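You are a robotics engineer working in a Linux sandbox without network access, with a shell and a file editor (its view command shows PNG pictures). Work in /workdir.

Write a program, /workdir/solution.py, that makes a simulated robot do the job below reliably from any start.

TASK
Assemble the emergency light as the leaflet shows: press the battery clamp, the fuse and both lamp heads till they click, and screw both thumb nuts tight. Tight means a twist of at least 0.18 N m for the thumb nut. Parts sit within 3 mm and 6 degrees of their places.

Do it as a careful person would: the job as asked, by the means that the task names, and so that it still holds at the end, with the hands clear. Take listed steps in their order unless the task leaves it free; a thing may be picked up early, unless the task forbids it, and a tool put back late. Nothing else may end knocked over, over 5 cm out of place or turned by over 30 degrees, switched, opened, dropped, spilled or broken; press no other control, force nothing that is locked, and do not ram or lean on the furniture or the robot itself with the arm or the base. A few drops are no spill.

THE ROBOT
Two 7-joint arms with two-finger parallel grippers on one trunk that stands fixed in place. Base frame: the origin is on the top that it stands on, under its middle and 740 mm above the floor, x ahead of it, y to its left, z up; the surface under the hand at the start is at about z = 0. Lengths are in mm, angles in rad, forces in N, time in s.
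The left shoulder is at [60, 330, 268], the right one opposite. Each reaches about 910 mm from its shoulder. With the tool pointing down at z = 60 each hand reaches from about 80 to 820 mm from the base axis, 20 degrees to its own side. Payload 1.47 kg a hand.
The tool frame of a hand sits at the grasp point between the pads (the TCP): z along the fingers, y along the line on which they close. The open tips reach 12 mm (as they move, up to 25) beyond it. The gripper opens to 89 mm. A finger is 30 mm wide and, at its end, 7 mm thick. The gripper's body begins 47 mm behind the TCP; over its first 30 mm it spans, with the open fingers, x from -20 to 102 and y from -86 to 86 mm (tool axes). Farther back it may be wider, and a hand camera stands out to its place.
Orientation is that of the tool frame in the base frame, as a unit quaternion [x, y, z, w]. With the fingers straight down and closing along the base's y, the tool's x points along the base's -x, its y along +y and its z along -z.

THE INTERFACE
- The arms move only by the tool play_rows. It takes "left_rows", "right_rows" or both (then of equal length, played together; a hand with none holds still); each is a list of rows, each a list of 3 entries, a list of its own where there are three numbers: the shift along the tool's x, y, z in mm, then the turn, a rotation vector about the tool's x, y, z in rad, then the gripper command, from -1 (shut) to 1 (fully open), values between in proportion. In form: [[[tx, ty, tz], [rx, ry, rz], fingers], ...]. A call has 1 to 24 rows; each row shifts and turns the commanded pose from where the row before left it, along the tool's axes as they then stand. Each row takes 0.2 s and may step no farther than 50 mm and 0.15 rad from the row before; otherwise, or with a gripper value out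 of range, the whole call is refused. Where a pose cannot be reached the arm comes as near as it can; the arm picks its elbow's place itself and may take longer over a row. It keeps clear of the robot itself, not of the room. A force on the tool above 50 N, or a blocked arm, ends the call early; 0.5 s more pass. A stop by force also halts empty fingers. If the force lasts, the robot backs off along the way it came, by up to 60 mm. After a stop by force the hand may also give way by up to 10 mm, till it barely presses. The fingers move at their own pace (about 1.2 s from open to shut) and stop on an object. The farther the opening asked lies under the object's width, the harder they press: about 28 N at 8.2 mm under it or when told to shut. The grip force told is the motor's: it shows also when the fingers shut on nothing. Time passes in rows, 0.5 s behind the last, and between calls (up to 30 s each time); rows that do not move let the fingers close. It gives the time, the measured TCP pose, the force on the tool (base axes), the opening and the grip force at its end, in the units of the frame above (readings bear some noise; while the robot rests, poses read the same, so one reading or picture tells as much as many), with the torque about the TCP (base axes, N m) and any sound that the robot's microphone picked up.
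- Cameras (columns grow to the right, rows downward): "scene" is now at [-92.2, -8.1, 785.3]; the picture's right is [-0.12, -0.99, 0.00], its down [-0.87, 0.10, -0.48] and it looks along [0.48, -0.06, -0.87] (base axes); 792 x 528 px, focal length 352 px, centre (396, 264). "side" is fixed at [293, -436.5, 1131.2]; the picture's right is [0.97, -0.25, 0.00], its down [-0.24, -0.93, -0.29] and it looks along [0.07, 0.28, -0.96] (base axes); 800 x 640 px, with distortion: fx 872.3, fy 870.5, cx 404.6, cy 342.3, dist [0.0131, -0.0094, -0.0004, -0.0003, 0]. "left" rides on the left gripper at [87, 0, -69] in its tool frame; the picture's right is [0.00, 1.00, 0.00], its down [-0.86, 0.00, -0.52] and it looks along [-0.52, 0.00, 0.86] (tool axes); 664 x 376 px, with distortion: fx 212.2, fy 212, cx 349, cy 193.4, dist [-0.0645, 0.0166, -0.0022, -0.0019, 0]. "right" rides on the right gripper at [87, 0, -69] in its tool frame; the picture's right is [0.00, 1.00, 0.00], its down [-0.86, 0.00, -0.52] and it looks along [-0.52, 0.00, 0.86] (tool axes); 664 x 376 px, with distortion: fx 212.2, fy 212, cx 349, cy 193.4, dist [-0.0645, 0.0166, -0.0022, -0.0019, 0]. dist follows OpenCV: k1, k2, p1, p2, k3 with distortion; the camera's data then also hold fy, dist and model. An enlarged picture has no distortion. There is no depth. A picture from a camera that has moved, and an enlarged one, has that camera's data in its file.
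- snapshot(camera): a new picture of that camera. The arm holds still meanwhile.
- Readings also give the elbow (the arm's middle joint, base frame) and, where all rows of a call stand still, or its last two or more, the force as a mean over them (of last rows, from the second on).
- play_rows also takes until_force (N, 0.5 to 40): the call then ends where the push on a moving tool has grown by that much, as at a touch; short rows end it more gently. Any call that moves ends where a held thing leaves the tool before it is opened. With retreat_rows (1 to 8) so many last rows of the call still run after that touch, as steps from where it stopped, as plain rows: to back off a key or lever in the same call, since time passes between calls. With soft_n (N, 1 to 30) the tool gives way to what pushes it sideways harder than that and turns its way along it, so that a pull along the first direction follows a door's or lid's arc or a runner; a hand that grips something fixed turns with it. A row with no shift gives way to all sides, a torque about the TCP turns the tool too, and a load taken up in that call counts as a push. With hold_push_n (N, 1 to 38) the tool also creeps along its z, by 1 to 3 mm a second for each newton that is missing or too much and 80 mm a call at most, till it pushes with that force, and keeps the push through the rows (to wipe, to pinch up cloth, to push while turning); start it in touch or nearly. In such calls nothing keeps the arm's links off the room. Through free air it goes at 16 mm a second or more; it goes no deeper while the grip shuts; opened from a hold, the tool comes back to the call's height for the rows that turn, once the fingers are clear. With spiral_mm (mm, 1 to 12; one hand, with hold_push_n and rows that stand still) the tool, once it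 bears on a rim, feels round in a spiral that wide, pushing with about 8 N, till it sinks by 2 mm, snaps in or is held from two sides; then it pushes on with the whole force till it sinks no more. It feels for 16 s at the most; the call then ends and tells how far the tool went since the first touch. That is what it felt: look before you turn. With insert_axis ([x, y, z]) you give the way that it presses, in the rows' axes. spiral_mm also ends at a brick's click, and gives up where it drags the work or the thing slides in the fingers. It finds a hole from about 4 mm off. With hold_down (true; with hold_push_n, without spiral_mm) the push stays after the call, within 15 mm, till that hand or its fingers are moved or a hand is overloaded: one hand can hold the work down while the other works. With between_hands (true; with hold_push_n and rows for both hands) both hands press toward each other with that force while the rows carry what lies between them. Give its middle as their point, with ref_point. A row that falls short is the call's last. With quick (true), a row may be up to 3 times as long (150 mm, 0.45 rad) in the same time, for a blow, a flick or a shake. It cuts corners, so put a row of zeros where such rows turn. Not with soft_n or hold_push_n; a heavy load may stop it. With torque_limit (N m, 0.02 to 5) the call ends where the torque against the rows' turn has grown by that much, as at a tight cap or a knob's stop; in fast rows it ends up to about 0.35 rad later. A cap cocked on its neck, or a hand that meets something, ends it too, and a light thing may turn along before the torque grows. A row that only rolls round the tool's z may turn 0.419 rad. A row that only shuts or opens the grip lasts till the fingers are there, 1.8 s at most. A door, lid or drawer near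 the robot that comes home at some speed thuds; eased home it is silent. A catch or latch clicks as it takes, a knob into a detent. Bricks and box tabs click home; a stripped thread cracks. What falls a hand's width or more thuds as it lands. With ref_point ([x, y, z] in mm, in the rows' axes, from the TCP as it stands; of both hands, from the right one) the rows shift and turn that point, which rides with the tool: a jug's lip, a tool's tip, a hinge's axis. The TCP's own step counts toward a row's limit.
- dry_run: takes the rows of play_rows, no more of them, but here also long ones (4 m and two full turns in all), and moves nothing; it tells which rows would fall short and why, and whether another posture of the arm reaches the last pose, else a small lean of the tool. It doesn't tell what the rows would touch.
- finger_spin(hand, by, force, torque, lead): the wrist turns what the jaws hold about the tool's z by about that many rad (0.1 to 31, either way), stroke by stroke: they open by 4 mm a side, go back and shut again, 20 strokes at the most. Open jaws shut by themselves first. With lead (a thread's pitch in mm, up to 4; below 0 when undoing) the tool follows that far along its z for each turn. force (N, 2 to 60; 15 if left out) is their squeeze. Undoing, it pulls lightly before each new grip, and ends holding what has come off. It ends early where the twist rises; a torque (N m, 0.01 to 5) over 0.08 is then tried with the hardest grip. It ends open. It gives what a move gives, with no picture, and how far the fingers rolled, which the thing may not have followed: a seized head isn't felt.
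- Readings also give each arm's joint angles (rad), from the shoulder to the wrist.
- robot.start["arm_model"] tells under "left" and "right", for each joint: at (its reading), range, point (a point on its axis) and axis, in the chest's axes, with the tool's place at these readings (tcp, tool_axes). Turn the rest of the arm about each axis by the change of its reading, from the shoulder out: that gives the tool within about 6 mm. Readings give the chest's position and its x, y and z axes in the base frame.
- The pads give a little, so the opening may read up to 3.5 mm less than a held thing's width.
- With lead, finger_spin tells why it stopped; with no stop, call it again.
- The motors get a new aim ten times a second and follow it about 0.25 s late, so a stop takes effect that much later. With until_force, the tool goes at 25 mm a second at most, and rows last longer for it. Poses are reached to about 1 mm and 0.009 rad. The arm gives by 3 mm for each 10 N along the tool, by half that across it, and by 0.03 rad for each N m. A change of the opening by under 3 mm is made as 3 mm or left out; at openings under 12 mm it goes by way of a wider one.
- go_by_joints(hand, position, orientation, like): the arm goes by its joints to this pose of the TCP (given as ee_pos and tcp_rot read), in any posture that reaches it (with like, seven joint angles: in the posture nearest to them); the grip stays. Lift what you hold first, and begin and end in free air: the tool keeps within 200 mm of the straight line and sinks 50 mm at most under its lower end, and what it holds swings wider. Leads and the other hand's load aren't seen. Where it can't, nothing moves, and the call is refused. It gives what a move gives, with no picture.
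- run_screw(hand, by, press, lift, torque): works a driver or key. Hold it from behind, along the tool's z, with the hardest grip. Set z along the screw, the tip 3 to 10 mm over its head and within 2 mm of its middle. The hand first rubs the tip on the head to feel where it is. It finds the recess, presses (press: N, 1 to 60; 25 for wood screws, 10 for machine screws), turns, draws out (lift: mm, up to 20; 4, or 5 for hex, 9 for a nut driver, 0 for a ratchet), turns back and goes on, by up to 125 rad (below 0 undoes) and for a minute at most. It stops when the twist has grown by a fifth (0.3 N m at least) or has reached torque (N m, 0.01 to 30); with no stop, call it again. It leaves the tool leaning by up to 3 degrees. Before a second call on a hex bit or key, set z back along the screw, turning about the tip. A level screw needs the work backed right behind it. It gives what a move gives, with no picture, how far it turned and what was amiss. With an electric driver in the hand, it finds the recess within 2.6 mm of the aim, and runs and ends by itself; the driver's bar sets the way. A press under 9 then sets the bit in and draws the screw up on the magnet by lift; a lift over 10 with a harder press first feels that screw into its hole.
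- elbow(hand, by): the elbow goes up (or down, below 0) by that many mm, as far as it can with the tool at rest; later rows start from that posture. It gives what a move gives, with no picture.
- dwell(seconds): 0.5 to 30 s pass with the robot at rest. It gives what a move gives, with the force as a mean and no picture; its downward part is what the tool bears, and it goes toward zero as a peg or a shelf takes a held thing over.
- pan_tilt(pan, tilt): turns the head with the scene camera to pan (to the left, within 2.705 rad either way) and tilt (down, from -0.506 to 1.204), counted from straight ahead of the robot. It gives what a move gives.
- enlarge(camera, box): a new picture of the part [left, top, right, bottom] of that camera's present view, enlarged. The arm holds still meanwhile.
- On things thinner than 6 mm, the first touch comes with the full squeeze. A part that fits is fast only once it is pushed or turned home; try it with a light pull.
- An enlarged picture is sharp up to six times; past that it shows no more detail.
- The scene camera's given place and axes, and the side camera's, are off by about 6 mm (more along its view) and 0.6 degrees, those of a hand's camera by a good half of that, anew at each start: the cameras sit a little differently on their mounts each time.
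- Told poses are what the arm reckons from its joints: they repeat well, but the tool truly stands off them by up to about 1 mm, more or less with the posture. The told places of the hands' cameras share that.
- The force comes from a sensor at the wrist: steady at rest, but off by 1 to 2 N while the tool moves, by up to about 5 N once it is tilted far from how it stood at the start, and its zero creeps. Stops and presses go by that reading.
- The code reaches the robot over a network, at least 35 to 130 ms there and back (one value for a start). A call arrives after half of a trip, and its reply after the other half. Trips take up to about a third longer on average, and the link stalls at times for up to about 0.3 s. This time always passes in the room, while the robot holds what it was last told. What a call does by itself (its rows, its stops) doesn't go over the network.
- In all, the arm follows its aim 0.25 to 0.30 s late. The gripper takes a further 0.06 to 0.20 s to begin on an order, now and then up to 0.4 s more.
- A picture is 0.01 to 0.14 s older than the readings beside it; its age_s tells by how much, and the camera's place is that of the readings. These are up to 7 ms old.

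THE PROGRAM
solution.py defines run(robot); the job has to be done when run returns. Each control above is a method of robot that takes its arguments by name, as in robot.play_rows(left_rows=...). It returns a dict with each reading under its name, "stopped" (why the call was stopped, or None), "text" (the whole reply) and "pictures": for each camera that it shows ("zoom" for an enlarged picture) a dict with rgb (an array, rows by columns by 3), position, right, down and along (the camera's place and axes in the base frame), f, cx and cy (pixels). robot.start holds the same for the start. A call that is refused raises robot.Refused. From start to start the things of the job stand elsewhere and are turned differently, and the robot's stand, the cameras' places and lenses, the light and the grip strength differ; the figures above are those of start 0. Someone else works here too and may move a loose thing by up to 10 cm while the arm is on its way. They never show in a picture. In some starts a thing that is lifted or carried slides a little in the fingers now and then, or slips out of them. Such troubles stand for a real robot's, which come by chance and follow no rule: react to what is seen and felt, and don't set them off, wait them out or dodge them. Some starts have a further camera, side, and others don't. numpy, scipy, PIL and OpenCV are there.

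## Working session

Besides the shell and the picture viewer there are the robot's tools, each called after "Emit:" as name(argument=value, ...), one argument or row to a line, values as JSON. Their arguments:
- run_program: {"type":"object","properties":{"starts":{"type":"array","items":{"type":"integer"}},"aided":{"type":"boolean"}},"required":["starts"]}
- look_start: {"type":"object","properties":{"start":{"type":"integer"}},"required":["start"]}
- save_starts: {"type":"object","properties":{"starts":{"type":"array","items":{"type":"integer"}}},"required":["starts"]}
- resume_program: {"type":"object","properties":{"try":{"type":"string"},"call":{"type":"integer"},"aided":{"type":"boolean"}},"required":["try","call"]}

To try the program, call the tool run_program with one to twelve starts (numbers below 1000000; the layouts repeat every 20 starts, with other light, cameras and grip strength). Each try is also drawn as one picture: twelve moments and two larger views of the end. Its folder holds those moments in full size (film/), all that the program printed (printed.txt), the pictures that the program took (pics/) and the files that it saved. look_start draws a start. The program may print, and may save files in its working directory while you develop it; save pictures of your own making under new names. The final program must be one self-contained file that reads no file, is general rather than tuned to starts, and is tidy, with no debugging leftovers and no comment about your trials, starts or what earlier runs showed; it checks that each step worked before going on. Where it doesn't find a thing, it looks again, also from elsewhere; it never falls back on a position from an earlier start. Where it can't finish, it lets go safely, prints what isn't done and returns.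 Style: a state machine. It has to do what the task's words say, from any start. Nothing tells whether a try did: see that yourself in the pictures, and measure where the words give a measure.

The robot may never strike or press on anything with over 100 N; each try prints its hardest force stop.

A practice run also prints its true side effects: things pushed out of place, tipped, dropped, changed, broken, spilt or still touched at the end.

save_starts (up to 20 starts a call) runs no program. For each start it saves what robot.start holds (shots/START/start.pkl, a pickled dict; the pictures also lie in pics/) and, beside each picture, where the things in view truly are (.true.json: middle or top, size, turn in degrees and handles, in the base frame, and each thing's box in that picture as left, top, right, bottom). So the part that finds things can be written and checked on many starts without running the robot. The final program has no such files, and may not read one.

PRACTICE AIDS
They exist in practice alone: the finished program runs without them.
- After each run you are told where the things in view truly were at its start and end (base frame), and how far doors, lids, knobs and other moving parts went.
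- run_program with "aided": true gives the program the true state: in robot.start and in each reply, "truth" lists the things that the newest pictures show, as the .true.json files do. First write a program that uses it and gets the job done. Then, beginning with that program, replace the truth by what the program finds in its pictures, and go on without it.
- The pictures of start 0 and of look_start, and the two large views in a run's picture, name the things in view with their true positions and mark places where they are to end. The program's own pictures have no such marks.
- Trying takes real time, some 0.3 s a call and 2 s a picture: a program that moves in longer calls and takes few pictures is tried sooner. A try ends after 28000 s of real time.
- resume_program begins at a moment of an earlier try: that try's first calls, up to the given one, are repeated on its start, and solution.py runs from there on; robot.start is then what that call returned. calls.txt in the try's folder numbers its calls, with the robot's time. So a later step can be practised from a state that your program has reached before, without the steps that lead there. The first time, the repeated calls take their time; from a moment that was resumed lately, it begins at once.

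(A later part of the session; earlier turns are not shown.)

```bash
cd /workdir && cat src/p30_hand.py src/p40_job.py
```

```text
# ---------------------------------------------------------------- arms

OPEN_GAP = 88.9
DOWN = np.diag([-1.0, 1.0, -1.0])
STIFFNESS = 3.3     # N per mm along the tool
SIDE_GIVE = 0.15    # mm per N across it
LIGHT_PUSH = 9.0
DRIFT = 0.6         # mm that the tool moves outward for each mm that the arm gives upward


class Trouble(Exception):
    """A step did not go as it should."""


def pointing_down(x, y, z, yaw, lean=0.0):
    """Tool pose with the fingers down. At yaw 0 the camera is on the robot's side; a lean lifts the camera."""
    return pose((x, y, z), rot((0, 0, yaw)) @ rot((0, lean, 0)) @ DOWN)


def heading(T):
    """The yaw of a tool pose."""
    return math.atan2(-T[0, 1], T[1, 1])


class Kinematics:
    """Arm model, to choose postures that keep the elbow up and away from the walls beside the table."""

    def __init__(self, start, side):
        model = start["arm_model"][side]
        chest = np.array(start["chest position"], float)
        self.zero, self.range = np.array(model["at"]), np.array(model["range"])
        self.points, self.axes = np.array(model["point"]) + chest, unit(np.array(model["axis"]))
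        self.tool = pose(np.array(model["tcp"]) + chest, np.array(model["tool_axes"]).T)
        self.shoulder = self.points[0, :2]
        self.sense = float(np.sign(self.axes[0, 2]))

    def forward(self, q):
        T = np.eye(4)
        for point, axis, angle in zip(self.points, self.axes, q - self.zero):
            R = rot(axis * angle)
            T = T @ pose(point - R @ point, R)
        return T @ self.tool

    def reach(self, T):
        return float(np.linalg.norm(T[:2, 3] - self.shoulder))

    def solve(self, T, spare=0.0):
        """Joint angles for a pose with the arm in an upright plane, or None if it is out of reach.
        With spare=1 the joints keep some room for corrections."""
        margin = 0.02 + spare * np.array([0.1, 0.1, 0.1, 0.07, 0.1, 0.1, 0.2])
        low, high = self.range[:, 0] + margin, self.range[:, 1] - margin
        low[2], high[2], low[3] = -0.1, 0.1, 0.58 + 0.2 * spare
        offset = T[:2, 3] - self.shoulder
        bearing = self.sense * math.atan2(offset[1], offset[0])

        def miss(q):
            got = self.forward(q)
            return np.r_[(got[:3, 3] - T[:3, 3]) / 100, rotvec(got[:3, :3] @ T[:3, :3].T), 0.01 * q[2]]

        guess = [bearing, -0.1, 0, 2.2, 0, 0.9, wrap(bearing - self.sense * (heading(T) + math.pi))]
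        q = least_squares(miss, np.clip(guess, low, high), bounds=(low, high), max_nfev=60).x
        return q if np.abs(miss(q)[:6]).max() < 0.005 else None


class Hand:
    """One arm with its gripper and camera. It keeps track of the commanded pose."""

    def __init__(self, robot, side, latest):
        self.robot, self.side, self.latest = robot, side, latest
        self.arm = Kinematics(robot.start, side)
        self.lens = View(robot.start["pictures"][side])
        self.mount = inv(self.pose) @ self.lens.told
        self.correction = None
        self.aim, self.fingers = self.pose, 1.0
        self.tare, self.clicks = np.zeros(3), 0

    def reading(self, name):
        return self.latest[self.side + "_" + name]

    @property
    def pose(self):
        return pose(self.reading("ee_pos"), Rotation.from_quat(self.reading("tcp_rot")).as_matrix())

    @property
    def gap(self):
        return float(self.reading("finger_gap"))

    @property
    def load(self):
        return np.array(self.reading("wrist_force"), float) - self.tare

    def call(self, control, **arguments):
        """Use a control of the robot and take in its reply. Gives the reason if it stopped early."""
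        reply = getattr(self.robot, control)(**arguments)
        self.latest.update(reply)
        self.clicks += bool(re.search(r"heard:.*(snap|click)", reply["text"]))
        return reply["stopped"]

    def play(self, poses, **options):
        """Go through poses, one a row. Gives the reason if the robot stopped early."""
        for first in range(0, len(poses), 24):
            rows, way = [], [self.aim] + poses[first:first + 24]
            for before, after in zip(way, way[1:]):
                step = inv(before) @ after
                rows.append([step[:3, 3].tolist(), rotvec(step).tolist(), self.fingers])
            stopped = self.call("play_rows", **{self.side + "_rows": rows}, **options)
            self.aim = way[-1]
            if stopped:
                self.aim = self.pose
                if "row's line" in stopped:
                    along = unit(way[-1][:3, 3] - way[0][:3, 3])
                    gone = (self.aim[:3, 3] - way[0][:3, 3]) @ along
                    nearest = min(way, key=lambda T: np.linalg.norm(T[:3, 3] - self.aim[:3, 3]))
                    self.aim = pose(way[0][:3, 3] + gone * along, nearest[:3, :3])
                return stopped
        return None

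    def line(self, T, pace, ease=True):
        """Poses along a straight way to T, at most `pace` mm apart, slow at both ends."""
        shift, turn = T[:3, 3] - self.aim[:3, 3], rotvec(T[:3, :3] @ self.aim[:3, :3].T)
        rows = max(np.linalg.norm(shift) / pace, np.linalg.norm(turn) / 0.13, 1e-3)
        steps = np.ones(int(math.ceil(rows)))
        if ease:
            steps = np.r_[0.4, steps[1:], 0.5, 0.2, 0.05] if rows > 1 else np.array([0.6, 0.3, 0.1])
        return [pose(self.aim[:3, 3] + s * shift, rot(s * turn) @ self.aim[:3, :3])
                for s in np.cumsum(steps) / steps.sum()]

    def move(self, T, pace=30.0, **options):
        stopped = self.play(self.line(T, pace), **options)
        if stopped:
            raise Trouble(stopped)

    def creep(self, T):
        """A slow move near things, which must not touch anything."""
        self.move(T, 5.0, until_force=5)

    def rise(self, height):
        """Go straight up to that height, slowly at first."""
        gain = height - self.aim[2, 3]
        if gain > 0.5:
            self.move(raised(self.aim, min(gain, 24)), 6.0)
        if gain > 24:
            self.move(raised(self.aim, gain - 24))

    def travel(self, T, q=None, splits=2):
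        """A long move through free air that ends in a tidy posture; in stages if it is refused as a whole."""
        q = self.arm.solve(T) if q is None else q
        if q is None:
            raise Trouble("the %s hand cannot reach %s" % (self.side, T[:3, 3].round()))
        try:
            stopped = self.call("go_by_joints", hand=self.side, position=T[:3, 3].tolist(), like=q.tolist(),
                                orientation=Rotation.from_matrix(T[:3, :3]).as_quat().tolist())
        except self.robot.Refused:
            if not splits:
                raise
            between = (np.array(self.reading("joint angles")) + q) / 2
            halfway = self.arm.forward(between)
            halfway[2, 3] = max(halfway[2, 3], T[2, 3] + 30, self.aim[2, 3] + 30)
            self.travel(halfway, between, splits - 1)
            return self.travel(T, q, splits - 1)
        self.aim = self.pose if stopped else T
        if stopped:
            raise Trouble(stopped)
        self.play([T])

    def set_gap(self, gap):
        self.fingers = float(np.clip(2 * gap / OPEN_GAP - 1, -1, 1))
        self.play([self.aim])

    def press(self, home, depth, force, near):
        """Go down in small steps toward the pose `home`, and up to `depth` mm past it, till the tool pushes
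        with `force` or a click is heard. More than `near` mm above home it pushes only lightly. The arm's
        bending is made up for and the tool yields to side forces, so that a part follows its lead-in.
        Ends without load and gives the height above home that it reached."""
        self.tare, clicks = self.tare + self.load, self.clicks
        outward = unit(home[:2, 3] - self.arm.shoulder)
        wanted, trim, z = home[:2, 3], self.aim[:2, 3] - home[:2, 3], self.aim[2, 3]
        for _ in range(70):
            at, load = self.pose[:3, 3], self.load
            height = at[2] - home[2, 3]
            most = force if height < near else min(force, LIGHT_PUSH)
            if height < -depth or load[2] > most - 1 or self.clicks > clicks:
                break
            side = SIDE_GIVE * load[:2] * (np.linalg.norm(load[:2]) > 1.0)
            trim = np.clip(trim + 0.5 * (wanted - at[:2] + side), -5, 5)
            wanted = wanted + 0.5 * side
            z -= np.clip((most - load[2]) / STIFFNESS, 0.8, 2.0 if load[2] > 5 else 1.5)
            bend = max(0.0, at[2] - z) if load[2] > 2.0 else 0.0
            if self.play([pose(np.r_[home[:2, 3] + trim - DRIFT * bend * outward, z], home[:3, :3])]):
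                break
        reached = self.pose[:3, 3]
        self.play(self.line(pose(reached, home[:3, :3]), 5.0, ease=False))
        return reached[2] - home[2, 3]

    def look(self, points, margin=0.0):
        """An enlarged picture that takes in these points and a margin (mm) around them."""
        self.lens.T = self.pose @ self.mount @ (np.eye(4) if self.correction is None else self.correction)
        points = np.atleast_2d(points)
        uv = self.lens.project(points)
        size = np.array([self.lens.w, self.lens.h], float)
        pad = margin * max(self.lens.scale(p) for p in points)
        low, high = np.clip(uv.min(0) - pad, 0, size), np.clip(uv.max(0) + pad, 0, size)
        half = size / 2 * np.clip(((high - low) / size).max(), 1 / 6, 0.999)
        middle = np.clip((low + high) / 2, half, size - half)
        self.call("enlarge", camera=self.side, box=np.r_[middle - half, middle + half].tolist())
        picture = self.latest["pictures"]["zoom"]
        tool = pose(self.pose[:3, 3], camera_axes(picture) @ self.mount[:3, :3].T)
        view = View(dict(picture, position=apply(tool, self.mount[:3, 3])), self.correction)
        view.tool = tool
        view.blockers.append((gripper_shape(self.gap), view.tool))
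        return view


# ---------------------------------------------------------------- the job

CLEAR = 105.0           # a carried part's foot stays this high, over everything on the table
FREE = 150.0            # an empty hand moves about at this height or more
NUT_TORQUE, NUT_PITCH = 0.27, 1.0
FINGER_PRESS = 44.0
TROUBLES_A_STEP = 10
LEANS = (0.0, 0.3, 0.45, 0.6)
NUDGES = ((0, 0), (0, 0), (0, 0.9), (0, -0.9), (1.0, 0), (-1.0, 0))
TABLE = (130, 680, -560, 560)
PARKS = {"right": pointing_down(300, -440, 300, -math.pi / 2), "left": pointing_down(300, 440, 300, math.pi)}
LOOKOUTS = (("right", 360, -295), ("right", 380, 0), ("left", 380, 295), ("right", 330, -380))


def step(thing, seat, way, push, fastening=None):
    """seat: where the part ends in the housing's frame; way: how far above that it first meets the others;
    push: how hard it may be pushed in while it is held."""
    return SimpleNamespace(thing=thing, seat=np.array(seat, float), way=way, push=push, fastening=fastening)


LEAFLET = (
    step(BATTERY, (-40, 0, 6), 16, 12),
    step(CLAMP, (-40, 0, 21.6), 29, 34, "click"),
    step(BOARD, (41, 0, 12), 8, 9),
    step(FUSE, (41, -16, 17.7), 7, 36, "click"),
    step(PLUNGER, (0, 0, 18), 12, 4),
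    step(COVER, (0, 0, 24), 18, 12),
    step(NUT, (-STUD_X, 0, 59), 15, 5, "screw"),
    step(NUT, (STUD_X, 0, 59), 15, 5, "screw"),
    step(LAMP, (-SOCKET_X, 0, 24.7), 15.5, 34, "click"),
    step(LAMP, (SOCKET_X, 0, 24.7), 15.5, 34, "click"),
)


def grip_on(thing, flip=0.0, lean=0.0):
    """The tool's pose in the thing's frame. With a lean, the tips' lower corners go no deeper for it."""
    lift = 14 * math.sin(lean)
    tips = flat(0, thing.grip_y, thing.top - thing.depth + lift, flip) @ pointing_down(-0.7 * lift, 0, 0, 0, lean)
    return tips @ pose((0, 0, -tip_reach(thing.width)))


def fouls(tool, gap, points):
    """Whether a gripper that comes straight down to this pose would meet any of the points."""
    back = inv(tool)
    return gripper_shape(gap).hides(apply(back, points), apply(back, tool[:3, 3] - (0, 0, 5000)), 2.0).any()


def upright(T):
    return flat(*T[:3, 3], yaw_of(T))


def outline(thing, T):
    return corners(T, min(thing.box[0], 200), thing.box[1], 0, thing.top)


class Job:
    """The state machine. Each state is a method that gives the next state."""

    def __init__(self, robot):
        self.robot, latest = robot, dict(robot.start)
        self.hands = {side: Hand(robot, side, latest) for side in ("right", "left")}
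        self.hand = self.hands["right"]
        self.todo, self.placed = list(LEAFLET), Shape()
        self.housing, self.housing_sure = None, False
        self.part = self.grip = self.held = None
        self.begin_step()

    def run(self):
        state = self.find_housing
        while state:
            try:
                state = state()
            except (Trouble, self.robot.Refused) as trouble:
                print("Trouble in %s: %s" % (state.__name__, trouble))
                self.troubles += 1
                if state == self.give_up:
                    break
                state = self.back_off if self.troubles <= TROUBLES_A_STEP else self.give_up
        for left in self.todo:
            print("Not done:", left.thing.name)

    # -------- helpers

    def begin_step(self):
        self.troubles = self.misfits = self.presses = self.lookout = 0
        self.fastened, self.seat_turn, self.guesses = False, 0.0, []

    @property
    def step(self):
        return self.todo[0]

    @property
    def thing(self):
        return self.step.thing

    @property
    def seat(self):
        return flat(*apply(self.housing, self.step.seat), yaw_of(self.housing) + self.seat_turn)

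    @property
    def goal(self):
        """The tool's pose with the held part in its seat."""
        return self.seat @ inv(self.held)

    def assembly(self):
        """The housing with the parts that are in it, as one kind of thing."""
        whole = SimpleNamespace(**vars(HOUSING))
        whole.shape = Shape().include(HOUSING.shape).include(self.placed, weight=0.5)
        return whole

    def park(self, hand):
        if np.linalg.norm(hand.aim[:3, 3] - PARKS[hand.side][:3, 3]) > 5:
            hand.rise(FREE)
            hand.travel(PARKS[hand.side])

    def use(self, hand):
        for other in self.hands.values():
            if other is not hand:
                self.park(other)
        self.hand = hand
        return hand

    def holding(self):
        return self.held is not None and abs(self.hand.gap - self.thing.width) < 3.5

    def check_hold(self):
        if not self.holding():
            raise Trouble("the %s is not in the fingers" % self.thing.name)

    def release(self):
        self.hand.set_gap(max(12.5, self.thing.width + 9))
        self.held = None

    def look(self, points, margin):
        view = self.hand.look(points, margin)
        if self.held is not None:
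            view.blockers.append((self.thing.whole, view.tool @ self.held))
        return view

    def sight_part(self, slack):
        """A close look at the part where it is believed to stand, to within `slack` mm."""
< truncated lines 355-365 >
...3], yaw_of(found.T))

    def sight_held(self, view):
        """Measure how the part sits in the fingers, where it may have slid."""
        thing, T = self.thing, view.tool @ self.held
        view.blockers = view.blockers[:1] + [(self.assembly().shape, self.housing)]
        pads = flat(*apply(view.tool, (0, 0, tip_reach(thing.width) - 8)), heading(view.tool))
        found = fit([view], thing.whole, T, pads, (0.5, 0.5, 1.0, 0.01, 0.02, 0.01))
        if found.share < 0.45:
            slid = locate(view, thing.whole, T, pads, (5, 0, 14, 0, min(0.3, 30 / thing.size), 0),
                          (3, 0.5, 10, 0.01, 0.3, 0.01), max(thing.size, thing.top))
            found = slid if slid.share > found.share + 0.08 else found
        if found.share < 0.45:
            raise Trouble("cannot see how the %s sits in the fingers" % thing.name)
        self.held = inv(view.tool) @ found.T
        view.blockers[1] = (thing.whole, found.T)

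    def sight_housing(self, view):
        """Measure the housing anew, exactly around the present seat."""
        T, frame = flat(*self.housing[:2, 3], 0, yaw_of(self.housing)), self.seat
        for slack in (4, 40):
            found = locate(view, self.assembly().shape, T, frame, (slack, slack, 0, 0, 0, slack / 300),
                           (slack, slack, 0.4, 0.002, 0.002, slack / 200), 200)
            if found.share > 0.6:
                view.blockers.append((self.placed, found.T))
                self.housing = fit([view], HOUSING.shape, found.T, frame, (0.7, 0.7, 0.2, 0.001, 0.001, 0.002)).T
                view.blockers.pop()
                return
        self.housing_sure = False
        raise Trouble("the housing is not where it was seen")

    def easiest(self, hand, T, grip, turns):
        """Cost and turn of the easiest way to hold a part at T, turned by one of `turns`."""
        other = PARKS["left" if hand.side == "right" else "right"]
        standing = apply(self.housing, self.assembly().shape.edges(np.array([0, 0, 5000.0]))[0])
        ways = []
        for turn in turns:
            tool = T @ flat(0, 0, 0, turn) @ grip
            cost = 0.3 * abs(wrap(heading(tool) + 2.0)) + max(0.0, hand.arm.reach(tool) - 600) / 50
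            if hand.arm.reach(tool) < 725 and np.linalg.norm(tool[:2, 3] - other[:2, 3]) > 220:
                ways.append((cost + 5 * fouls(tool, self.thing.width, standing), turn, tool))
        for cost, turn, tool in sorted(ways, key=lambda way: way[0]):
            if all(hand.arm.solve(raised(tool, up), 1) is not None for up in (0, CLEAR - T[2, 3])):
                return cost, turn
        return math.inf, 0.0

    def choose_grip(self):
        """The hand, grip and ways round that have both the part and its seat well within reach."""
        thing, self.seat_turn = self.thing, 0.0
        part, seat = self.part if thing.turns else flat(*self.part[:3, 3]), self.seat
        turns = {0: np.arange(4) * math.pi / 2, 1: (0.0,), 2: (0.0, math.pi)}[thing.turns]
        flips = (0.0, math.pi) if thing.turns == 1 else (0.0,)
        for lean in LEANS:
            plans = []
            for hand, flip in itertools.product(self.hands.values(), flips):
                grip = grip_on(thing, flip, lean)
                pick = self.easiest(hand, part, grip, turns)
                place = self.easiest(hand, seat, grip, turns if thing.turns else turns[::2])
                plans.append((pick[0] + place[0] + 0.5 * (hand.side == "left"), hand, grip, pick[1], place[1]))
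            cost, hand, self.grip, turn, self.seat_turn = min(plans, key=lambda plan: plan[0])
            if cost < math.inf:
                self.part = part @ flat(0, 0, 0, turn)
                return hand
        raise Trouble("no hand reaches both the %s and its seat" % thing.name)

    def scene_view(self):
        for hand in self.hands.values():
            self.park(hand)
        return View(self.robot.snapshot(camera="scene")["pictures"]["scene"])

    def next_view(self, thing):
        """A wide view, each time from another place, and the part of the table that it shows."""
        lookouts = ((None,) if thing.size > 100 else ()) + LOOKOUTS
        lookout = lookouts[self.lookout % len(lookouts)]
        self.lookout += 1
        if lookout is None:
            return self.scene_view(), TABLE
        side, x, y = lookout
        holder = self.hand
        hand = self.use(self.hands[side])
        hand.rise(FREE)
        hand.travel(pointing_down(x, y - 90, 330, -math.pi / 2, 0.3))
        view = hand.look(corners(flat(x, y, 0), 380, 360, 0, 0))
        self.hand = holder if self.held is not None else hand
        return view, (x - 200, x + 200, y - 190, y + 190)

    # -------- states

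    def find_housing(self):
        view, region = self.next_view(HOUSING)
        score, T = spot(view, self.assembly(), np.eye(4), region)[0]
        if score < 0.4:
            raise Trouble("the housing does not show")
        if self.housing is not None and abs(wrap(yaw_of(T) - yaw_of(self.housing))) > math.pi / 2 and self.placed.rows:
            T = T @ flat(0, 0, 0, math.pi)
        self.housing, self.housing_sure = T, True
        return self.resume

    def resume(self):
        if not self.housing_sure:
            return self.find_housing
        if any(hand.correction is None for hand in self.hands.values()):
            return self.calibrate_camera
        if not self.todo:
            return self.finish
        return self.carry if self.holding() else self.find

    def calibrate_camera(self):
        """Look at the empty housing from all round, which tells where the hand's camera truly sits."""
        hand = self.use(self.hands["left" if self.hands["left"].correction is None else "right"])
        sense = 1 if hand.side == "right" else -1
        along = wrap(yaw_of(self.housing) + math.pi / 2, math.pi)
        H, views, poses = self.housing, [], []
        self.housing_sure = False
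        for turns, shift, z in ((1, 0, 150), (2, 0, 150), (3, 0, 150), (3, 60, 130), (3, -70, 180)):
            spot_on = flat(*H[:2, 3], 0, along) @ pose((0, sense * shift, 20))
            T = pointing_down(*spot_on[:2, 3], z, along + sense * turns * math.pi / 2)
            hand.move(T) if views else hand.travel(T)
            view = hand.look(spot_on[:3, 3], 75)
            spans = (18, 18, 13, 0, 0, 0.02) if views else (45, 45, 13, 0, 0, 0.08)
            found = locate(view, HOUSING.shape, H, spot_on, spans, (20, 20, 10, 0.02, 0.02, 0.1), 200)
            if found.share < 0.5:
                raise Trouble("the housing is not where it was seen")
            H = H if views else flat(*found.T[:2, 3], 0, yaw_of(found.T))
            views.append(view)
            poses.append(found.T)
        correction, H, share = calibrate(views, poses)
        if share < 0.85:
            raise Trouble("the views of the housing do not agree")
        hand.correction, self.housing, self.housing_sure = correction, H, True
        self.begin_step()
        return self.resume

    def find(self):
        thing = self.thing
        if not self.guesses:
            view, region = self.next_view(thing)
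            guesses = spot(view, thing, flat(0, 0, thing.floor), region)
            view.blockers = [(self.assembly().shape, self.housing)]
            alike = sum(left.thing is thing for left in self.todo)
            if guesses[alike - 1][0] > guesses[0][0] - 0.15:
                guesses[:alike] = sorted(guesses[:alike], key=lambda g: np.linalg.norm((g[1] - self.seat)[:2, 3]))
            self.guesses = [T for score, T in guesses if score > 0.42 and not view.blocked(T[None, :3, 3])[0]]
            self.lookout -= bool(self.guesses) and self.troubles % 3 != 2
        if not self.guesses:
            raise Trouble("the %s does not show" % thing.name)
        self.part = self.guesses.pop(0)
        return self.pick

    def pick(self):
        thing = self.thing
        hand = self.use(self.choose_grip())
        hand.rise(FREE)
        hand.travel(raised(self.part @ self.grip, CLEAR - self.part[2, 3]))
        hand.set_gap(thing.width + 13)
        self.sight_part(35 if thing.size > 100 else 8)
        over, self.guesses = thing.depth + 10, []
        hand.move(raised(self.part @ self.grip, CLEAR - self.part[2, 3]))
        hand.creep(raised(self.part @ self.grip, over))
        self.sight_part(2)
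        hand.move(raised(self.part @ self.grip, over - 4), 3.0)
        hand.creep(self.part @ self.grip)
        hand.set_gap(0)
        missed = (inv(hand.pose) @ self.part @ self.grip)[:3, 3]
        self.held = pose(missed * (1, 0, 1)) @ inv(self.grip)
        self.check_hold()
        self.lookout, self.fastened = 0, False
        return self.carry

    def carry(self):
        thing, hand = self.thing, self.use(self.hand)
        hand.rise(hand.aim[2, 3] + CLEAR - (hand.aim @ self.held)[2, 3])
        self.check_hold()
        aside = pose()
        if thing is COVER:
            toward = unit(self.housing[:3, 1]) * -np.sign(self.housing[0, 1])
            aside = pose(130 * toward)
        hand.travel(aside @ raised(self.goal, CLEAR - self.seat[2, 3]))
        self.check_hold()
        self.sight_held(self.look(outline(thing, hand.pose @ self.held), 14))
        self.sight_housing(self.look(corners(self.seat, 220 if thing is COVER else 130, 100, -10, 10), 0))
        hand.move(raised(self.goal, CLEAR - self.seat[2, 3]))
        return self.insert

    def insert(self):
        thing, hand, way = self.thing, self.hand, self.step.way
        hand.creep(raised(self.goal, way + 10))
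        self.check_hold()
        view = self.look(np.r_[outline(thing, hand.pose @ self.held), outline(thing, self.seat)], 22)
        self.sight_held(view)
        if thing is not COVER:
            self.sight_housing(view)
        nudge = self.housing[:3, :2] @ NUDGES[self.misfits % len(NUDGES)]
        goal, clicks = pose(nudge) @ self.goal, hand.clicks
        hand.creep(raised(goal, way + 5))
        fastening = self.step.fastening
        near = 9.0 if fastening else 3.0
        short = hand.press(goal, 2.5, self.step.push, near)
        self.fastened = fastening is None or (fastening == "click" and hand.clicks > clicks)
        self.check_hold()
        if short > near and hand.clicks == clicks:
            self.misfits += 1
            raise Trouble("the %s stops %.1f mm short" % (thing.name, short))
        self.release()
        self.rest_height = max(0.0, short)
        return self.check if self.fastened else self.screw if fastening == "screw" else self.press_home

    def press_home(self):
        """Press on the part's top with shut fingers."""
        thing, hand = self.thing, self.hand
        self.presses += 1
        spot_on = apply(self.seat, (40 if thing is COVER else 0, thing.grip_y, thing.top + tip_reach(0)))
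        home = pointing_down(*spot_on, heading(hand.aim))
        hand.rise(home[2, 3] + self.rest_height + 12)
        hand.set_gap(0)
        hand.move(raised(home, self.rest_height + 8), 6.0)
        clicks, clicking = hand.clicks, self.step.fastening == "click"
        short = hand.press(home, 1.5, FINGER_PRESS if clicking else 2 * self.step.push, 12)
        self.fastened = self.fastened or hand.clicks > clicks or short < 0
        hand.rise(home[2, 3] + 14)
        hand.set_gap(thing.width + 30)
        return self.check

    def screw(self):
        hand, height = self.hand, self.rest_height
        x, y, z = (self.seat @ grip_on(NUT))[:3, 3]
        for _ in range(7):
            hand.move(pointing_down(x, y, z + max(1.0, height), heading(hand.aim)), 4.0)
            stopped = hand.call("finger_spin", hand=hand.side, by=31, force=15, torque=NUT_TORQUE, lead=NUT_PITCH)
            hand.aim, hand.fingers = hand.pose, 2 * hand.gap / OPEN_GAP - 1
            height = min(height, hand.aim[2, 3] - z)
            if stopped and "twist" in stopped:
                self.fastened = True
                break
        return self.check

    def check(self):
        """Look at the part from two heights and see that it sits in its place."""
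        thing, hand = self.thing, self.hand
        low = self.seat[2, 3] + thing.top + tip_reach(hand.gap) + 10
        hand.rise(low)
        views = [self.look(outline(thing, self.seat), 12)]
        hand.rise(low + 65)
        if tilt_of(hand.aim) < math.pi - 0.1:
            hand.move(pointing_down(*self.seat[:2, 3], low + 65, heading(hand.aim)))
        views.append(self.look(outline(thing, self.seat), 45))
        views[1].blockers.append((thing.shape, self.seat))
        self.sight_housing(views[1])
        views[1].blockers.pop()
        for view in views:
            view.blockers.append((self.assembly().shape, self.housing))
        seat, turn = self.seat, 0.1 if thing.turns else 0
        starts = [seat] + search(views[1], thing.shape, seat, seat, (5, 5, 4, 0, 0, 0), thing.size)
        found = max((fit(views, thing.shape, seat, seat, (4, 4, 4, 0.04, 0.04, turn), start, reaches)
                     for start in starts for reaches in ((4, 3), (12, 8, 5, 3))), key=lambda f: f.share)
        if found.share < 0.5:
            raise Trouble("the %s does not show in its seat" % thing.name)
        off = inv(seat) @ found.T
        middle = apply(off, (0, 0, thing.top / 2)) - (0, 0, thing.top / 2)
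        aside, self.rest_height = np.linalg.norm(middle[:2]), max(0.0, middle[2])
        if aside < 2.3 and -3.0 < middle[2] < 2.0 and np.linalg.norm(rotvec(off)) < 0.08 and self.fastened:
            print("The %s is in place." % thing.name)
            self.placed.include(thing.shape, self.step.seat)
            self.todo.pop(0)
            self.begin_step()
            return self.resume
        if aside < 2.3 and middle[2] > 1.0 and self.presses < 2 and thing not in (NUT, PLUNGER):
            return self.press_home
        self.guesses, self.presses = [upright(found.T)], 0
        raise Trouble("the %s is not home" % thing.name)

    def back_off(self):
        """After a trouble: get clear, with the part if it is still held."""
        hand = self.hand
        if not self.holding():
            self.held = None
            if hand.aim[2, 3] < FREE and hand.fingers < 0 and hand.gap > 3:
                hand.set_gap(hand.gap + 8)
            hand.rise(FREE)
        return self.resume

    def finish(self):
        for hand in self.hands.values():
            self.park(hand)
        if not self.todo:
            print("The emergency light is assembled.")

    def give_up(self):
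        """Put a held part back where it came from, and get the hands clear."""
        hand = self.hand
        if self.holding():
            back = self.part @ inv(self.held)
            hand.rise(hand.aim[2, 3] + CLEAR - (hand.aim @ self.held)[2, 3])
            hand.travel(raised(back, CLEAR - self.part[2, 3]))
            hand.play(hand.line(raised(back, -2), 3.0), until_force=4)
            self.release()
        return self.finish()


def run(robot):
    Job(robot).run()
```

```bash
cd /workdir && grep -n "def sight_part" -A 16 src/p40_job.py; cat dev/hooks.py dev/dropexp.py dev/drops.py dev/t_recog.py dev/lib.py dev/ed.py dev/brief.sh dev/sheet.py
```

```text
140:    def sight_part(self, slack):
141-        """A close look at the part where it is believed to stand, to within `slack` mm."""
142-        thing, T = self.thing, self.part
143-        view = self.look(outline(thing, T), slack + 7)
144-        view.blockers.append((self.assembly().shape, self.housing))
145-        turn, top = min(0.25, 3 * slack / thing.size) if thing.turns else 0, T @ pose((0, 0, thing.top))
146-        found = fit([view], thing.shape, T, top, (1, 1, 0.5, 0.01, 0.01, turn / 5))
147-        if slack > 2 or found.share < 0.6:
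148-            found = locate(view, thing.shape, T, top, (slack, slack, 0, 0, 0, turn),
149-                           (20, 20, 0.5, 0.01, 0.01, 2 * turn), thing.size)
150-        if found.share < 0.55 or colour_at(view, thing, found.T) < 0.4:
151-            raise Trouble("the %s is not where it was seen" % thing.name)
152-        self.part = flat(*found.T[:2, 3], T[2, 3], yaw_of(found.T))
153-
154-    def sight_held(self, view):
155-        """Measure how the part sits in the fingers, where it may have slid."""
156-        thing, T = self.thing, view.tool @ self.held


# ======== development hooks (not part of the final program)
import pickle as _pickle, json as _json, time as _time, sys as _sys
from PIL import Image as _Image
np.set_printoptions(suppress=True, linewidth=200)
_BEST=[0]; _N=[0]; _CALLS=[0]; _JOB=[None]
_TRACE=open('trace.txt','w'); _print=print
def print(*a):
    _print(*a,file=_TRACE,flush=True)
    s=' '.join(map(str,a))
    if s.startswith(('Trouble','The emerg')) or 'SLID' in s or 'TRUE now' in s and _JOB[0].at_state in('pick','carry','insert') or 'REFUSED' in s: _print('#%d'%_CALLS[0],s[:150])
def fmt(T): return '%s r%s'%(T[:3,3].round(2).tolist(),rotvec(T).round(3).tolist())
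def dump(tag,view,items=()):
    _N[0]+=1
    im=(255*(view.rgb/255.)**0.75).astype(np.uint8).copy()
    for sh,T in items:
        e=view.edges(sh,T); d,s=view.find_edges(e.uv,e.normal,4)
        for u,dd,ss in zip(e.uv,d,s):
            cv2.circle(im,(int(u[0]*16),int(u[1]*16)),14,(0,255,0) if (abs(dd)<1.6 and ss>2.5) else (255,0,255),-1,cv2.LINE_AA,4)
    name='d%03d_%s'%(_N[0],tag.replace(' ','-'))
    cv2.putText(im,name,(4,14),0,0.5,(255,255,0),1)
    _Image.fromarray(im).save(name+'.jpg',quality=85)
    meta=dict(T=view.T,told=view.told,tool=getattr(view,'tool',None),items=[T for _,T in items],call=_CALLS[0],gap=_JOB[0].hand.gap)
    _pickle.dump(meta,open(name+'.pkl','wb'))
    return name[:4]
_TRUTH=[None]; _WHERE={}
def note_truth():
    j=_JOB[0]
    if j is None: return
    tr=_TRUTH[0]; tr=tr['things'] if isinstance(tr,dict) else tr
    if j.held is not None and j.todo:
        mine=j.hand.pose@j.held; c=apply(mine,(0,0,j.thing.top/2))
        t=min(tr,key=lambda t:np.linalg.norm(np.array(t['centre'])-c)+(0 if j.thing.name.split()[-1] in t['name'] else 500))
        d=j.hand.pose[:3,:3].T@(np.array(t['centre'])-c)
        print('  TRUE held',t['name'],'off(tool)',d.round(1).tolist(),'tilt',t['tilt'],'SLID' if np.abs(d).max()>2.2 or t['tilt']>2 else '')
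    for t in tr:
        old=_WHERE.setdefault(t['name'],[]); c=np.array(t['centre'])
        if not any(np.linalg.norm(c-o)<3 for o in old):
            if len(old)>=(2 if t['name'] in('thumb nut','lamp head') else 1) and not (j.held is not None and j.thing.name.split()[-1] in t['name']): print('  TRUE now',t['name'],t['centre'],'yaw',t['yaw'],'tilt',t['tilt'])
            old.append(c)
class Spy:
    def __init__(s,robot): s._r=robot; s.start=robot.start; s.Refused=robot.Refused; s.log=open('log.jsonl','w')
    def __getattr__(s,name):
        f=getattr(s._r,name)
        def call(**kw):
            _CALLS[0]+=1
            try: r=f(**kw)
            except s._r.Refused as e:
                print('   #%d %s REFUSED %s'%(_CALLS[0],name,e)); raise
            extra=[l for l in r['text'].split('\n') if not l.startswith(('time_s','left_','right_','chest','head pan','right joints allow','left joints allow','stops so far'))]
            s.log.write(_json.dumps(dict(n=_CALLS[0],name=name,kw=kw,r={k:v for k,v in r.items() if k not in('pictures','text')},extra=extra),default=str)+'\n'); s.log.flush()
            if r.get('truth') and name in('enlarge','snapshot'): _TRUTH[0]=r['truth']; note_truth()
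            if name in ('enlarge','snapshot','dry_run','pan_tilt'):
                if 'heard' in r['text']: print('   #%d'%_CALLS[0],name,extra)
                return r
            h=kw.get('hand') or ('left' if 'left_rows' in kw else 'right')
            opts={k:(round(v,2) if isinstance(v,float) else v) for k,v in kw.items() if k not in ('left_rows','right_rows','position','orientation','like','hand')}
            extra=' | '.join(extra).replace("the force on the tool changed by as much as was asked; the commanded pose now lies on the row's line, as far along as the tool got",'TOUCH')
            who=_sys._getframe(3).f_code.co_name
            print('   #%d t%.0f %s %s/%s%s p%s F%s gap %s/%s %s'%(_CALLS[0],r['time_s'],h[0],name.replace('play_rows','rows'),who,opts or '',r[h+'_ee_pos'],r[h+'_wrist_force'],r[h+'_finger_gap'],r[h+'_gripper_force'],extra))
            return r
        return call
def _wrap_fn(name):
    f=globals()[name]
    def g(*a,**k):
        t=_time.process_time(); r=f(*a,**k); who=_sys._getframe(1).f_code.co_name
        if name=='spot':
            print('  spot',a[1].name,[(round(s,2),T[:3,3].round().tolist(),round(yaw_of(T),2)) for s,T in r],dump('spot '+a[1].name,a[0],[(a[1].shape,T) for s,T in r[:2]]),'%.1fs'%(_time.process_time()-t))
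        elif name=='calibrate': print('  calibrate',fmt(r[0]),fmt(r[1]),round(r[2],3))
        elif who=='<genexpr>' and _sys._getframe(2).f_code.co_name=='check':
            if r.share>_BEST[0]: _BEST[:]=[r.share]; print('  fit/check d',fmt(inv(a[3])@r.T),'share %.2f n%d'%(r.share,r.count),dump('check '+_JOB[0].todo[0].thing.name,a[0][0],[(a[1],r.T)]))
        elif who!='<genexpr>' or _sys._getframe(2).f_code.co_name!='locate':
            v=a[0][-1] if name=='fit' else a[0]
            print('  %s/%s'%(name,who),'d',fmt(inv(a[3])@r.T@inv(a[2])@a[3]),'at',r.T[:3,3].round(1).tolist(),'share %.2f n%d'%(r.share,r.count),dump(who.strip('<>')+' '+_JOB[0].todo[0].thing.name,v,[(a[1],r.T)]),'%.1fs'%(_time.process_time()-t))
        return r
    globals()[name]=g
for _n in ('spot','fit','locate','calibrate'): _wrap_fn(_n)
def _wrap_state(name):
    f=getattr(Job,name)
    def g(self):
        self.at_state=name; _BEST[0]=0; print('==',name,self.todo[0].thing.name if self.todo else '','#%d'%_CALLS[0]); 
        _pickle.dump({k:v for k,v in vars(self).items() if isinstance(v,(np.ndarray,int,float,bool,type(None)))}|dict(left=len(self.todo),side=self.hand.side,state=name,hands={s:(h.correction,h.aim,h.fingers) for s,h in self.hands.items()}),open('state%04d.pkl'%_CALLS[0],'wb'))
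        return f(self)
    g.__name__=name; setattr(Job,name,g)
for _n in STATES if 'STATES' in globals() else ('find_housing','calibrate_camera','find','pick','carry','insert','press_home','screw','check','back_off','finish','give_up'): _wrap_state(_n)
def run(robot):
    job=Job(Spy(robot)); _JOB[0]=job
    job.run()
    if job.todo: _print('NOT DONE from',job.thing.name)

# ======== experiment: drop parts, record how they land
import random as _random
def _keep(tag,view,j,extra):
    ok,png=cv2.imencode('.png',view.rgb)
    _pickle.dump(dict(png=png,T=view.T,f=view.f,c=view.c,dist=view.dist,tool=getattr(view,'tool',None),gap=j.hand.gap,truth=_TRUTH[0],housing=j.housing,placed=extra['placed'],**{k:v for k,v in extra.items() if k!='placed'}),open('drop_%02d_%s.pk'%(extra['k'],tag),'wb'))
_NAMES={'battery':'backup battery','battery clamp':'battery clamp','charger board':'charger board','fuse':'blade fuse','test plunger':'test plunger','cover':'light cover','thumb nut':'thumb nut','lamp head':'lamp head'}
def _things():
    tr=_TRUTH[0]; return tr['things'] if isinstance(tr,dict) else tr
def run(robot):
    job=Job(Spy(robot)); _JOB[0]=job
    rng=_random.Random(int(abs(robot.start['left_ee_pos'][0]*10+robot.start['pictures']['scene']['position'][0]*100)))
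    keep=rng.choice([0,0,1,2,3,3,3,4,4,6,6,8]); _print('assemble',keep)
    carry=job.carry
    def drop():
        k=10-len(job.todo)
        if k<keep: return carry()
        th,hand=job.thing,job.hand; phase=rng.choice(['lift','lift','travel','travel','seat'])
        def letgo(): hand.fingers=2*max(12.5,th.width+5)/OPEN_GAP-1
        top=raised(hand.aim,CLEAR-(hand.aim@job.held)[2,3]); over=raised(job.goal,CLEAR-job.seat[2,3])
        if phase=='lift':
            hand.move(raised(hand.aim,rng.uniform(25,100))); letgo(); hand.play([hand.aim])
        elif phase=='travel' and abs(wrap(heading(top)-heading(over)))<2:
            hand.move(top); way=hand.line(over,30.); n=rng.randrange(1,len(way)-1); rows=[]; way=[hand.aim]+way
            for i,(a,b) in enumerate(zip(way,way[1:])):
                if i==n: letgo()
                s=inv(a)@b; rows.append([s[:3,3].tolist(),rotvec(s).tolist(),hand.fingers])
            rows=rows[:24]; hand.call('play_rows',**{hand.side+'_rows':rows}); hand.aim=hand.pose
        else:
            phase='seat'; hand.move(top); hand.travel(over); hand.move(raised(over,-rng.uniform(0,1)**2*(CLEAR-job.seat[2,3]-job.step.way-12))); letgo(); hand.play([hand.aim])
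        at=(hand.pose@job.held)[:3,3]; job.held=None; hand.rise(FREE)
        ex=dict(k=k,placed=keep,name=th.name,phase=phase,at=at,was=job.part)
        old=[np.array(c) for c in _SEEN.get(th.name,[])]
        job.lookout=0; found=None
        for i in range(3):
            view,region=job.next_view(FUSE); _keep('wide%d'%i,view,job,dict(ex,region=region))
            c=[t for t in _things() if t['name']==_NAMES[th.name] and (t['tilt']>1 or not any(np.linalg.norm(np.array(t['centre'])-o)<3 for o in old))]
            c=[t for t in c if region[0]<t['centre'][0]<region[1] and region[2]<t['centre'][1]<region[3] and not any(np.linalg.norm(np.array(t['centre'])-o)<3 for o in _LAND)]
            if c:
                found=c[0]; _LAND.append(np.array(found['centre'])); ex['true']=found; p=np.array(found['centre'],float); r=max(th.size,th.top)/2+20; hand=job.hand
                _keep('zoom',hand.look(p,r),job,ex)
                try:
                    for n,yaw in enumerate((-1.6,0.0)):
                        hand.travel(pointing_down(p[0],p[1],max(FREE,p[2]+110),yaw)); _keep('near%d'%n,hand.look(p,r),job,ex)
                except Trouble as e: pass
                break
        _print('DROP',th.name,phase,'from',at.round().tolist(),'->',found and (found['centre'],found['yaw'],found['tilt']), found and apply(inv(job.housing),found['centre']).round().tolist())
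        job.todo.pop(0); job.begin_step()
        if th is COVER or len(job.todo)<=max(0,10-keep-6): job.todo[:]=[s for s in job.todo if False] if th is not COVER else job.todo
        if job.todo and job.thing is COVER and rng.random()<0.6: job.todo.pop(0)
        return job.resume
    drop.__name__='carry'; job.carry=drop
    for t in robot.start['truth']['things'] if isinstance(robot.start['truth'],dict) else robot.start['truth']:
        for k,v in _NAMES.items():
            if v==t['name']: _SEEN.setdefault(k,[]).append(t['centre'])
    pick=job.pick
    def pick2():
        for t in _things():
            for k,v in _NAMES.items():
                if v==t['name'] and t['tilt']<1 and np.linalg.norm(np.array(t['centre'][:2])-job.part[:2,3])>25: _SEEN.setdefault(k,[]).append(t['centre'])
        return pick()
    pick2.__name__='pick'; job.pick=pick2
    job.run()
_SEEN={}; _LAND=[]
exec(open('/workdir/dev/lib.py').read().replace('__file__',"'/workdir/dev/lib.py'"))
def load(f):
    d=pickle.load(open(f,'rb')); T=d['T']
    v=View(dict(rgb=cv2.imdecode(d['png'],1),position=T[:3,3],right=T[:3,0],down=T[:3,1],along=T[:3,2],f=d['f'][0],fy=d['f'][1],cx=d['c'][0]+.5,cy=d['c'][1]+.5,dist=d['dist']))
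    v.tool=d['tool']
    if v.tool is not None: v.blockers.append((gripper_shape(d['gap']),v.tool))
    return v,d
exec(open('dev/drops.py').read())
import sys,time
K={k.name:k for k in (BATTERY,CLAMP,BOARD,FUSE,PLUNGER,COVER,NUT,LAMP)}
rng=np.random.default_rng(0); ims=[]; res={}
for f in sorted(glob.glob('runs/010_*/drop_*_near0.pk')):
    if not os.path.exists(f.replace('near0','near1')): continue
    v,d=load(f); v1,_=load(f.replace('near0','near1')); th=K[d['name']]; t=d['true']
    if len(sys.argv)>1 and not any(a in th.name for a in sys.argv[1:]): continue
    placed=Shape()
    for st in LEAFLET[:d['placed']]: placed.include(st.thing.shape,st.seat)
    for w in (v,v1): w.blockers.append((Shape().include(HOUSING.shape).include(placed),d['housing']))
    c=np.array(t['centre']); h=apply(inv(d['housing']),c); floor=2 if abs(h[0])>165 or abs(h[1])>55 else 40 if d['placed']>5 else 12
    t0=time.time(); s,T=recognise([v,v1],th,(c[0]+rng.uniform(-12,12),c[1]+rng.uniform(-12,12),floor),30); res[f]=T
    print(f[14:16],d['k'],th.name,'true',t['centre'],t['tilt'],'| sure %.2f'%s,'err',(apply(T,th.middle)-c).round(1),'tilt %.0f'%np.degrees(tilt_of(T)),'%.1fs'%(time.time()-t0),flush=True)
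    if t['tilt']>5 or s<0.7:
        im=overlay(v,[(th.whole,T)])[:,144:520].copy(); cv2.putText(im,f[14:16]+' %d %.2f'%(d['k'],s),(3,14),0,.5,(255,255,0),1); ims.append(im)
sheet(ims,4,'tmp/s.jpg'); pickle.dump(res,open('tmp/recog.pkl','wb'))
import glob,os,json,pickle
from PIL import Image
_root=os.path.dirname(os.path.dirname(os.path.abspath(__file__)))
for _f in sorted(glob.glob(_root+'/src/p*.py')):
    exec(compile(open(_f).read(),_f,'exec'))
def loadpic(path):
    c=json.load(open(path.replace('.png','.json')))
    c['rgb']=np.array(Image.open(path).convert('RGB')); return c
def sheet(ims,cols,path):
    h=max(i.shape[0] for i in ims); w=max(i.shape[1] for i in ims)
    rows=(len(ims)+cols-1)//cols
    W=np.zeros((rows*h,cols*w,3),np.uint8)
    for k,i in enumerate(ims): W[(k//cols)*h:(k//cols)*h+i.shape[0],(k%cols)*w:(k%cols)*w+i.shape[1]]=i
    Image.fromarray(W).save(path)
def overlay(v,items,reach=4,gamma=0.75):
    im=(255*(v.rgb/255.)**gamma).astype(np.uint8).copy()
    for sh,T in items:
        e=v.edges(sh,T); d,s=v.find_edges(e.uv,e.normal,reach)
        for u,dd,ss in zip(e.uv,d,s):
            col=(0,255,0) if (abs(dd)<1.5 and ss>2.5) else (255,0,255)
            cv2.circle(im,(int(u[0]*16),int(u[1]*16)),14,col,-1,cv2.LINE_AA,4)
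    return im
def dview(run,tag):
    """View behind a dump of a run, with the poses drawn in it."""
    f=glob.glob('%s/%s/%s*.pkl'%(_root,run,tag))[0]; m=pickle.load(open(f,'rb'))
    j=np.array(Image.open(f[:-4]+'.jpg').convert('L').resize((83,47)),float); best=None
    for p in sorted(glob.glob('%s/%s/pics/*_zoom.json'%(_root,run))):
        c=json.load(open(p))
        if np.abs(np.array(c['position'])-m['told'][:3,3]).max()<3 and np.abs(np.array(c['along'])-m['told'][:3,2]).max()<1e-3:
            v=View(loadpic(p[:-5]+'.png')); g=np.array(Image.fromarray((255*(v.rgb/255.)**.75).astype(np.uint8)).convert('L').resize((83,47)),float)
            d=np.abs(g-j).mean()
            if best is None or d<best[0]: best=(d,v)
    v=best[1]; v.told=m['told']; v.T=m['T']; v.tool=m['tool']; return v,m['items']
def sub(f,a,b):
    f=f if '/' in f else [x for x in __import__('glob').glob('src/p*.py') if f in x][0]
    s=open(f).read(); assert s.count(a)==1,(f,a[:60],s.count(a)); open(f,'w').write(s.replace(a,b))
def between(f,a,b,new):
    f=f if '/' in f else [x for x in __import__('glob').glob('src/p*.py') if f in x][0]
    s=open(f).read(); i=s.index(a); j=s.index(b,i) if b else len(s); open(f,'w').write(s[:i]+new+s[j:])
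#!/bin/bash
# brief.sh run... : troubles, clicks, truth notes
for r in "$@"; do echo "#### $r"; grep -E 'Trouble|SLID|heard|REFUSED|Not done|assembled|finger_spin|Traceback|Error|stopped' $r/trace.txt | grep -v TOUCH | cut -c1-${W:-210}; done
import sys,glob
from PIL import Image
out=sys.argv[1]; cols=int(sys.argv[2]); files=sys.argv[3:]
ims=[Image.open(f).convert('RGB') for f in files]
w,h=664,376
if cols>2: w,h=1600//cols,int(1600//cols*376/664)
S=Image.new('RGB',(w*cols,h*((len(ims)+cols-1)//cols)))
for i,im in enumerate(ims): S.paste(im.resize((w,h),Image.LANCZOS),((i%cols)*w,(i//cols)*h))
S.save(out)
```

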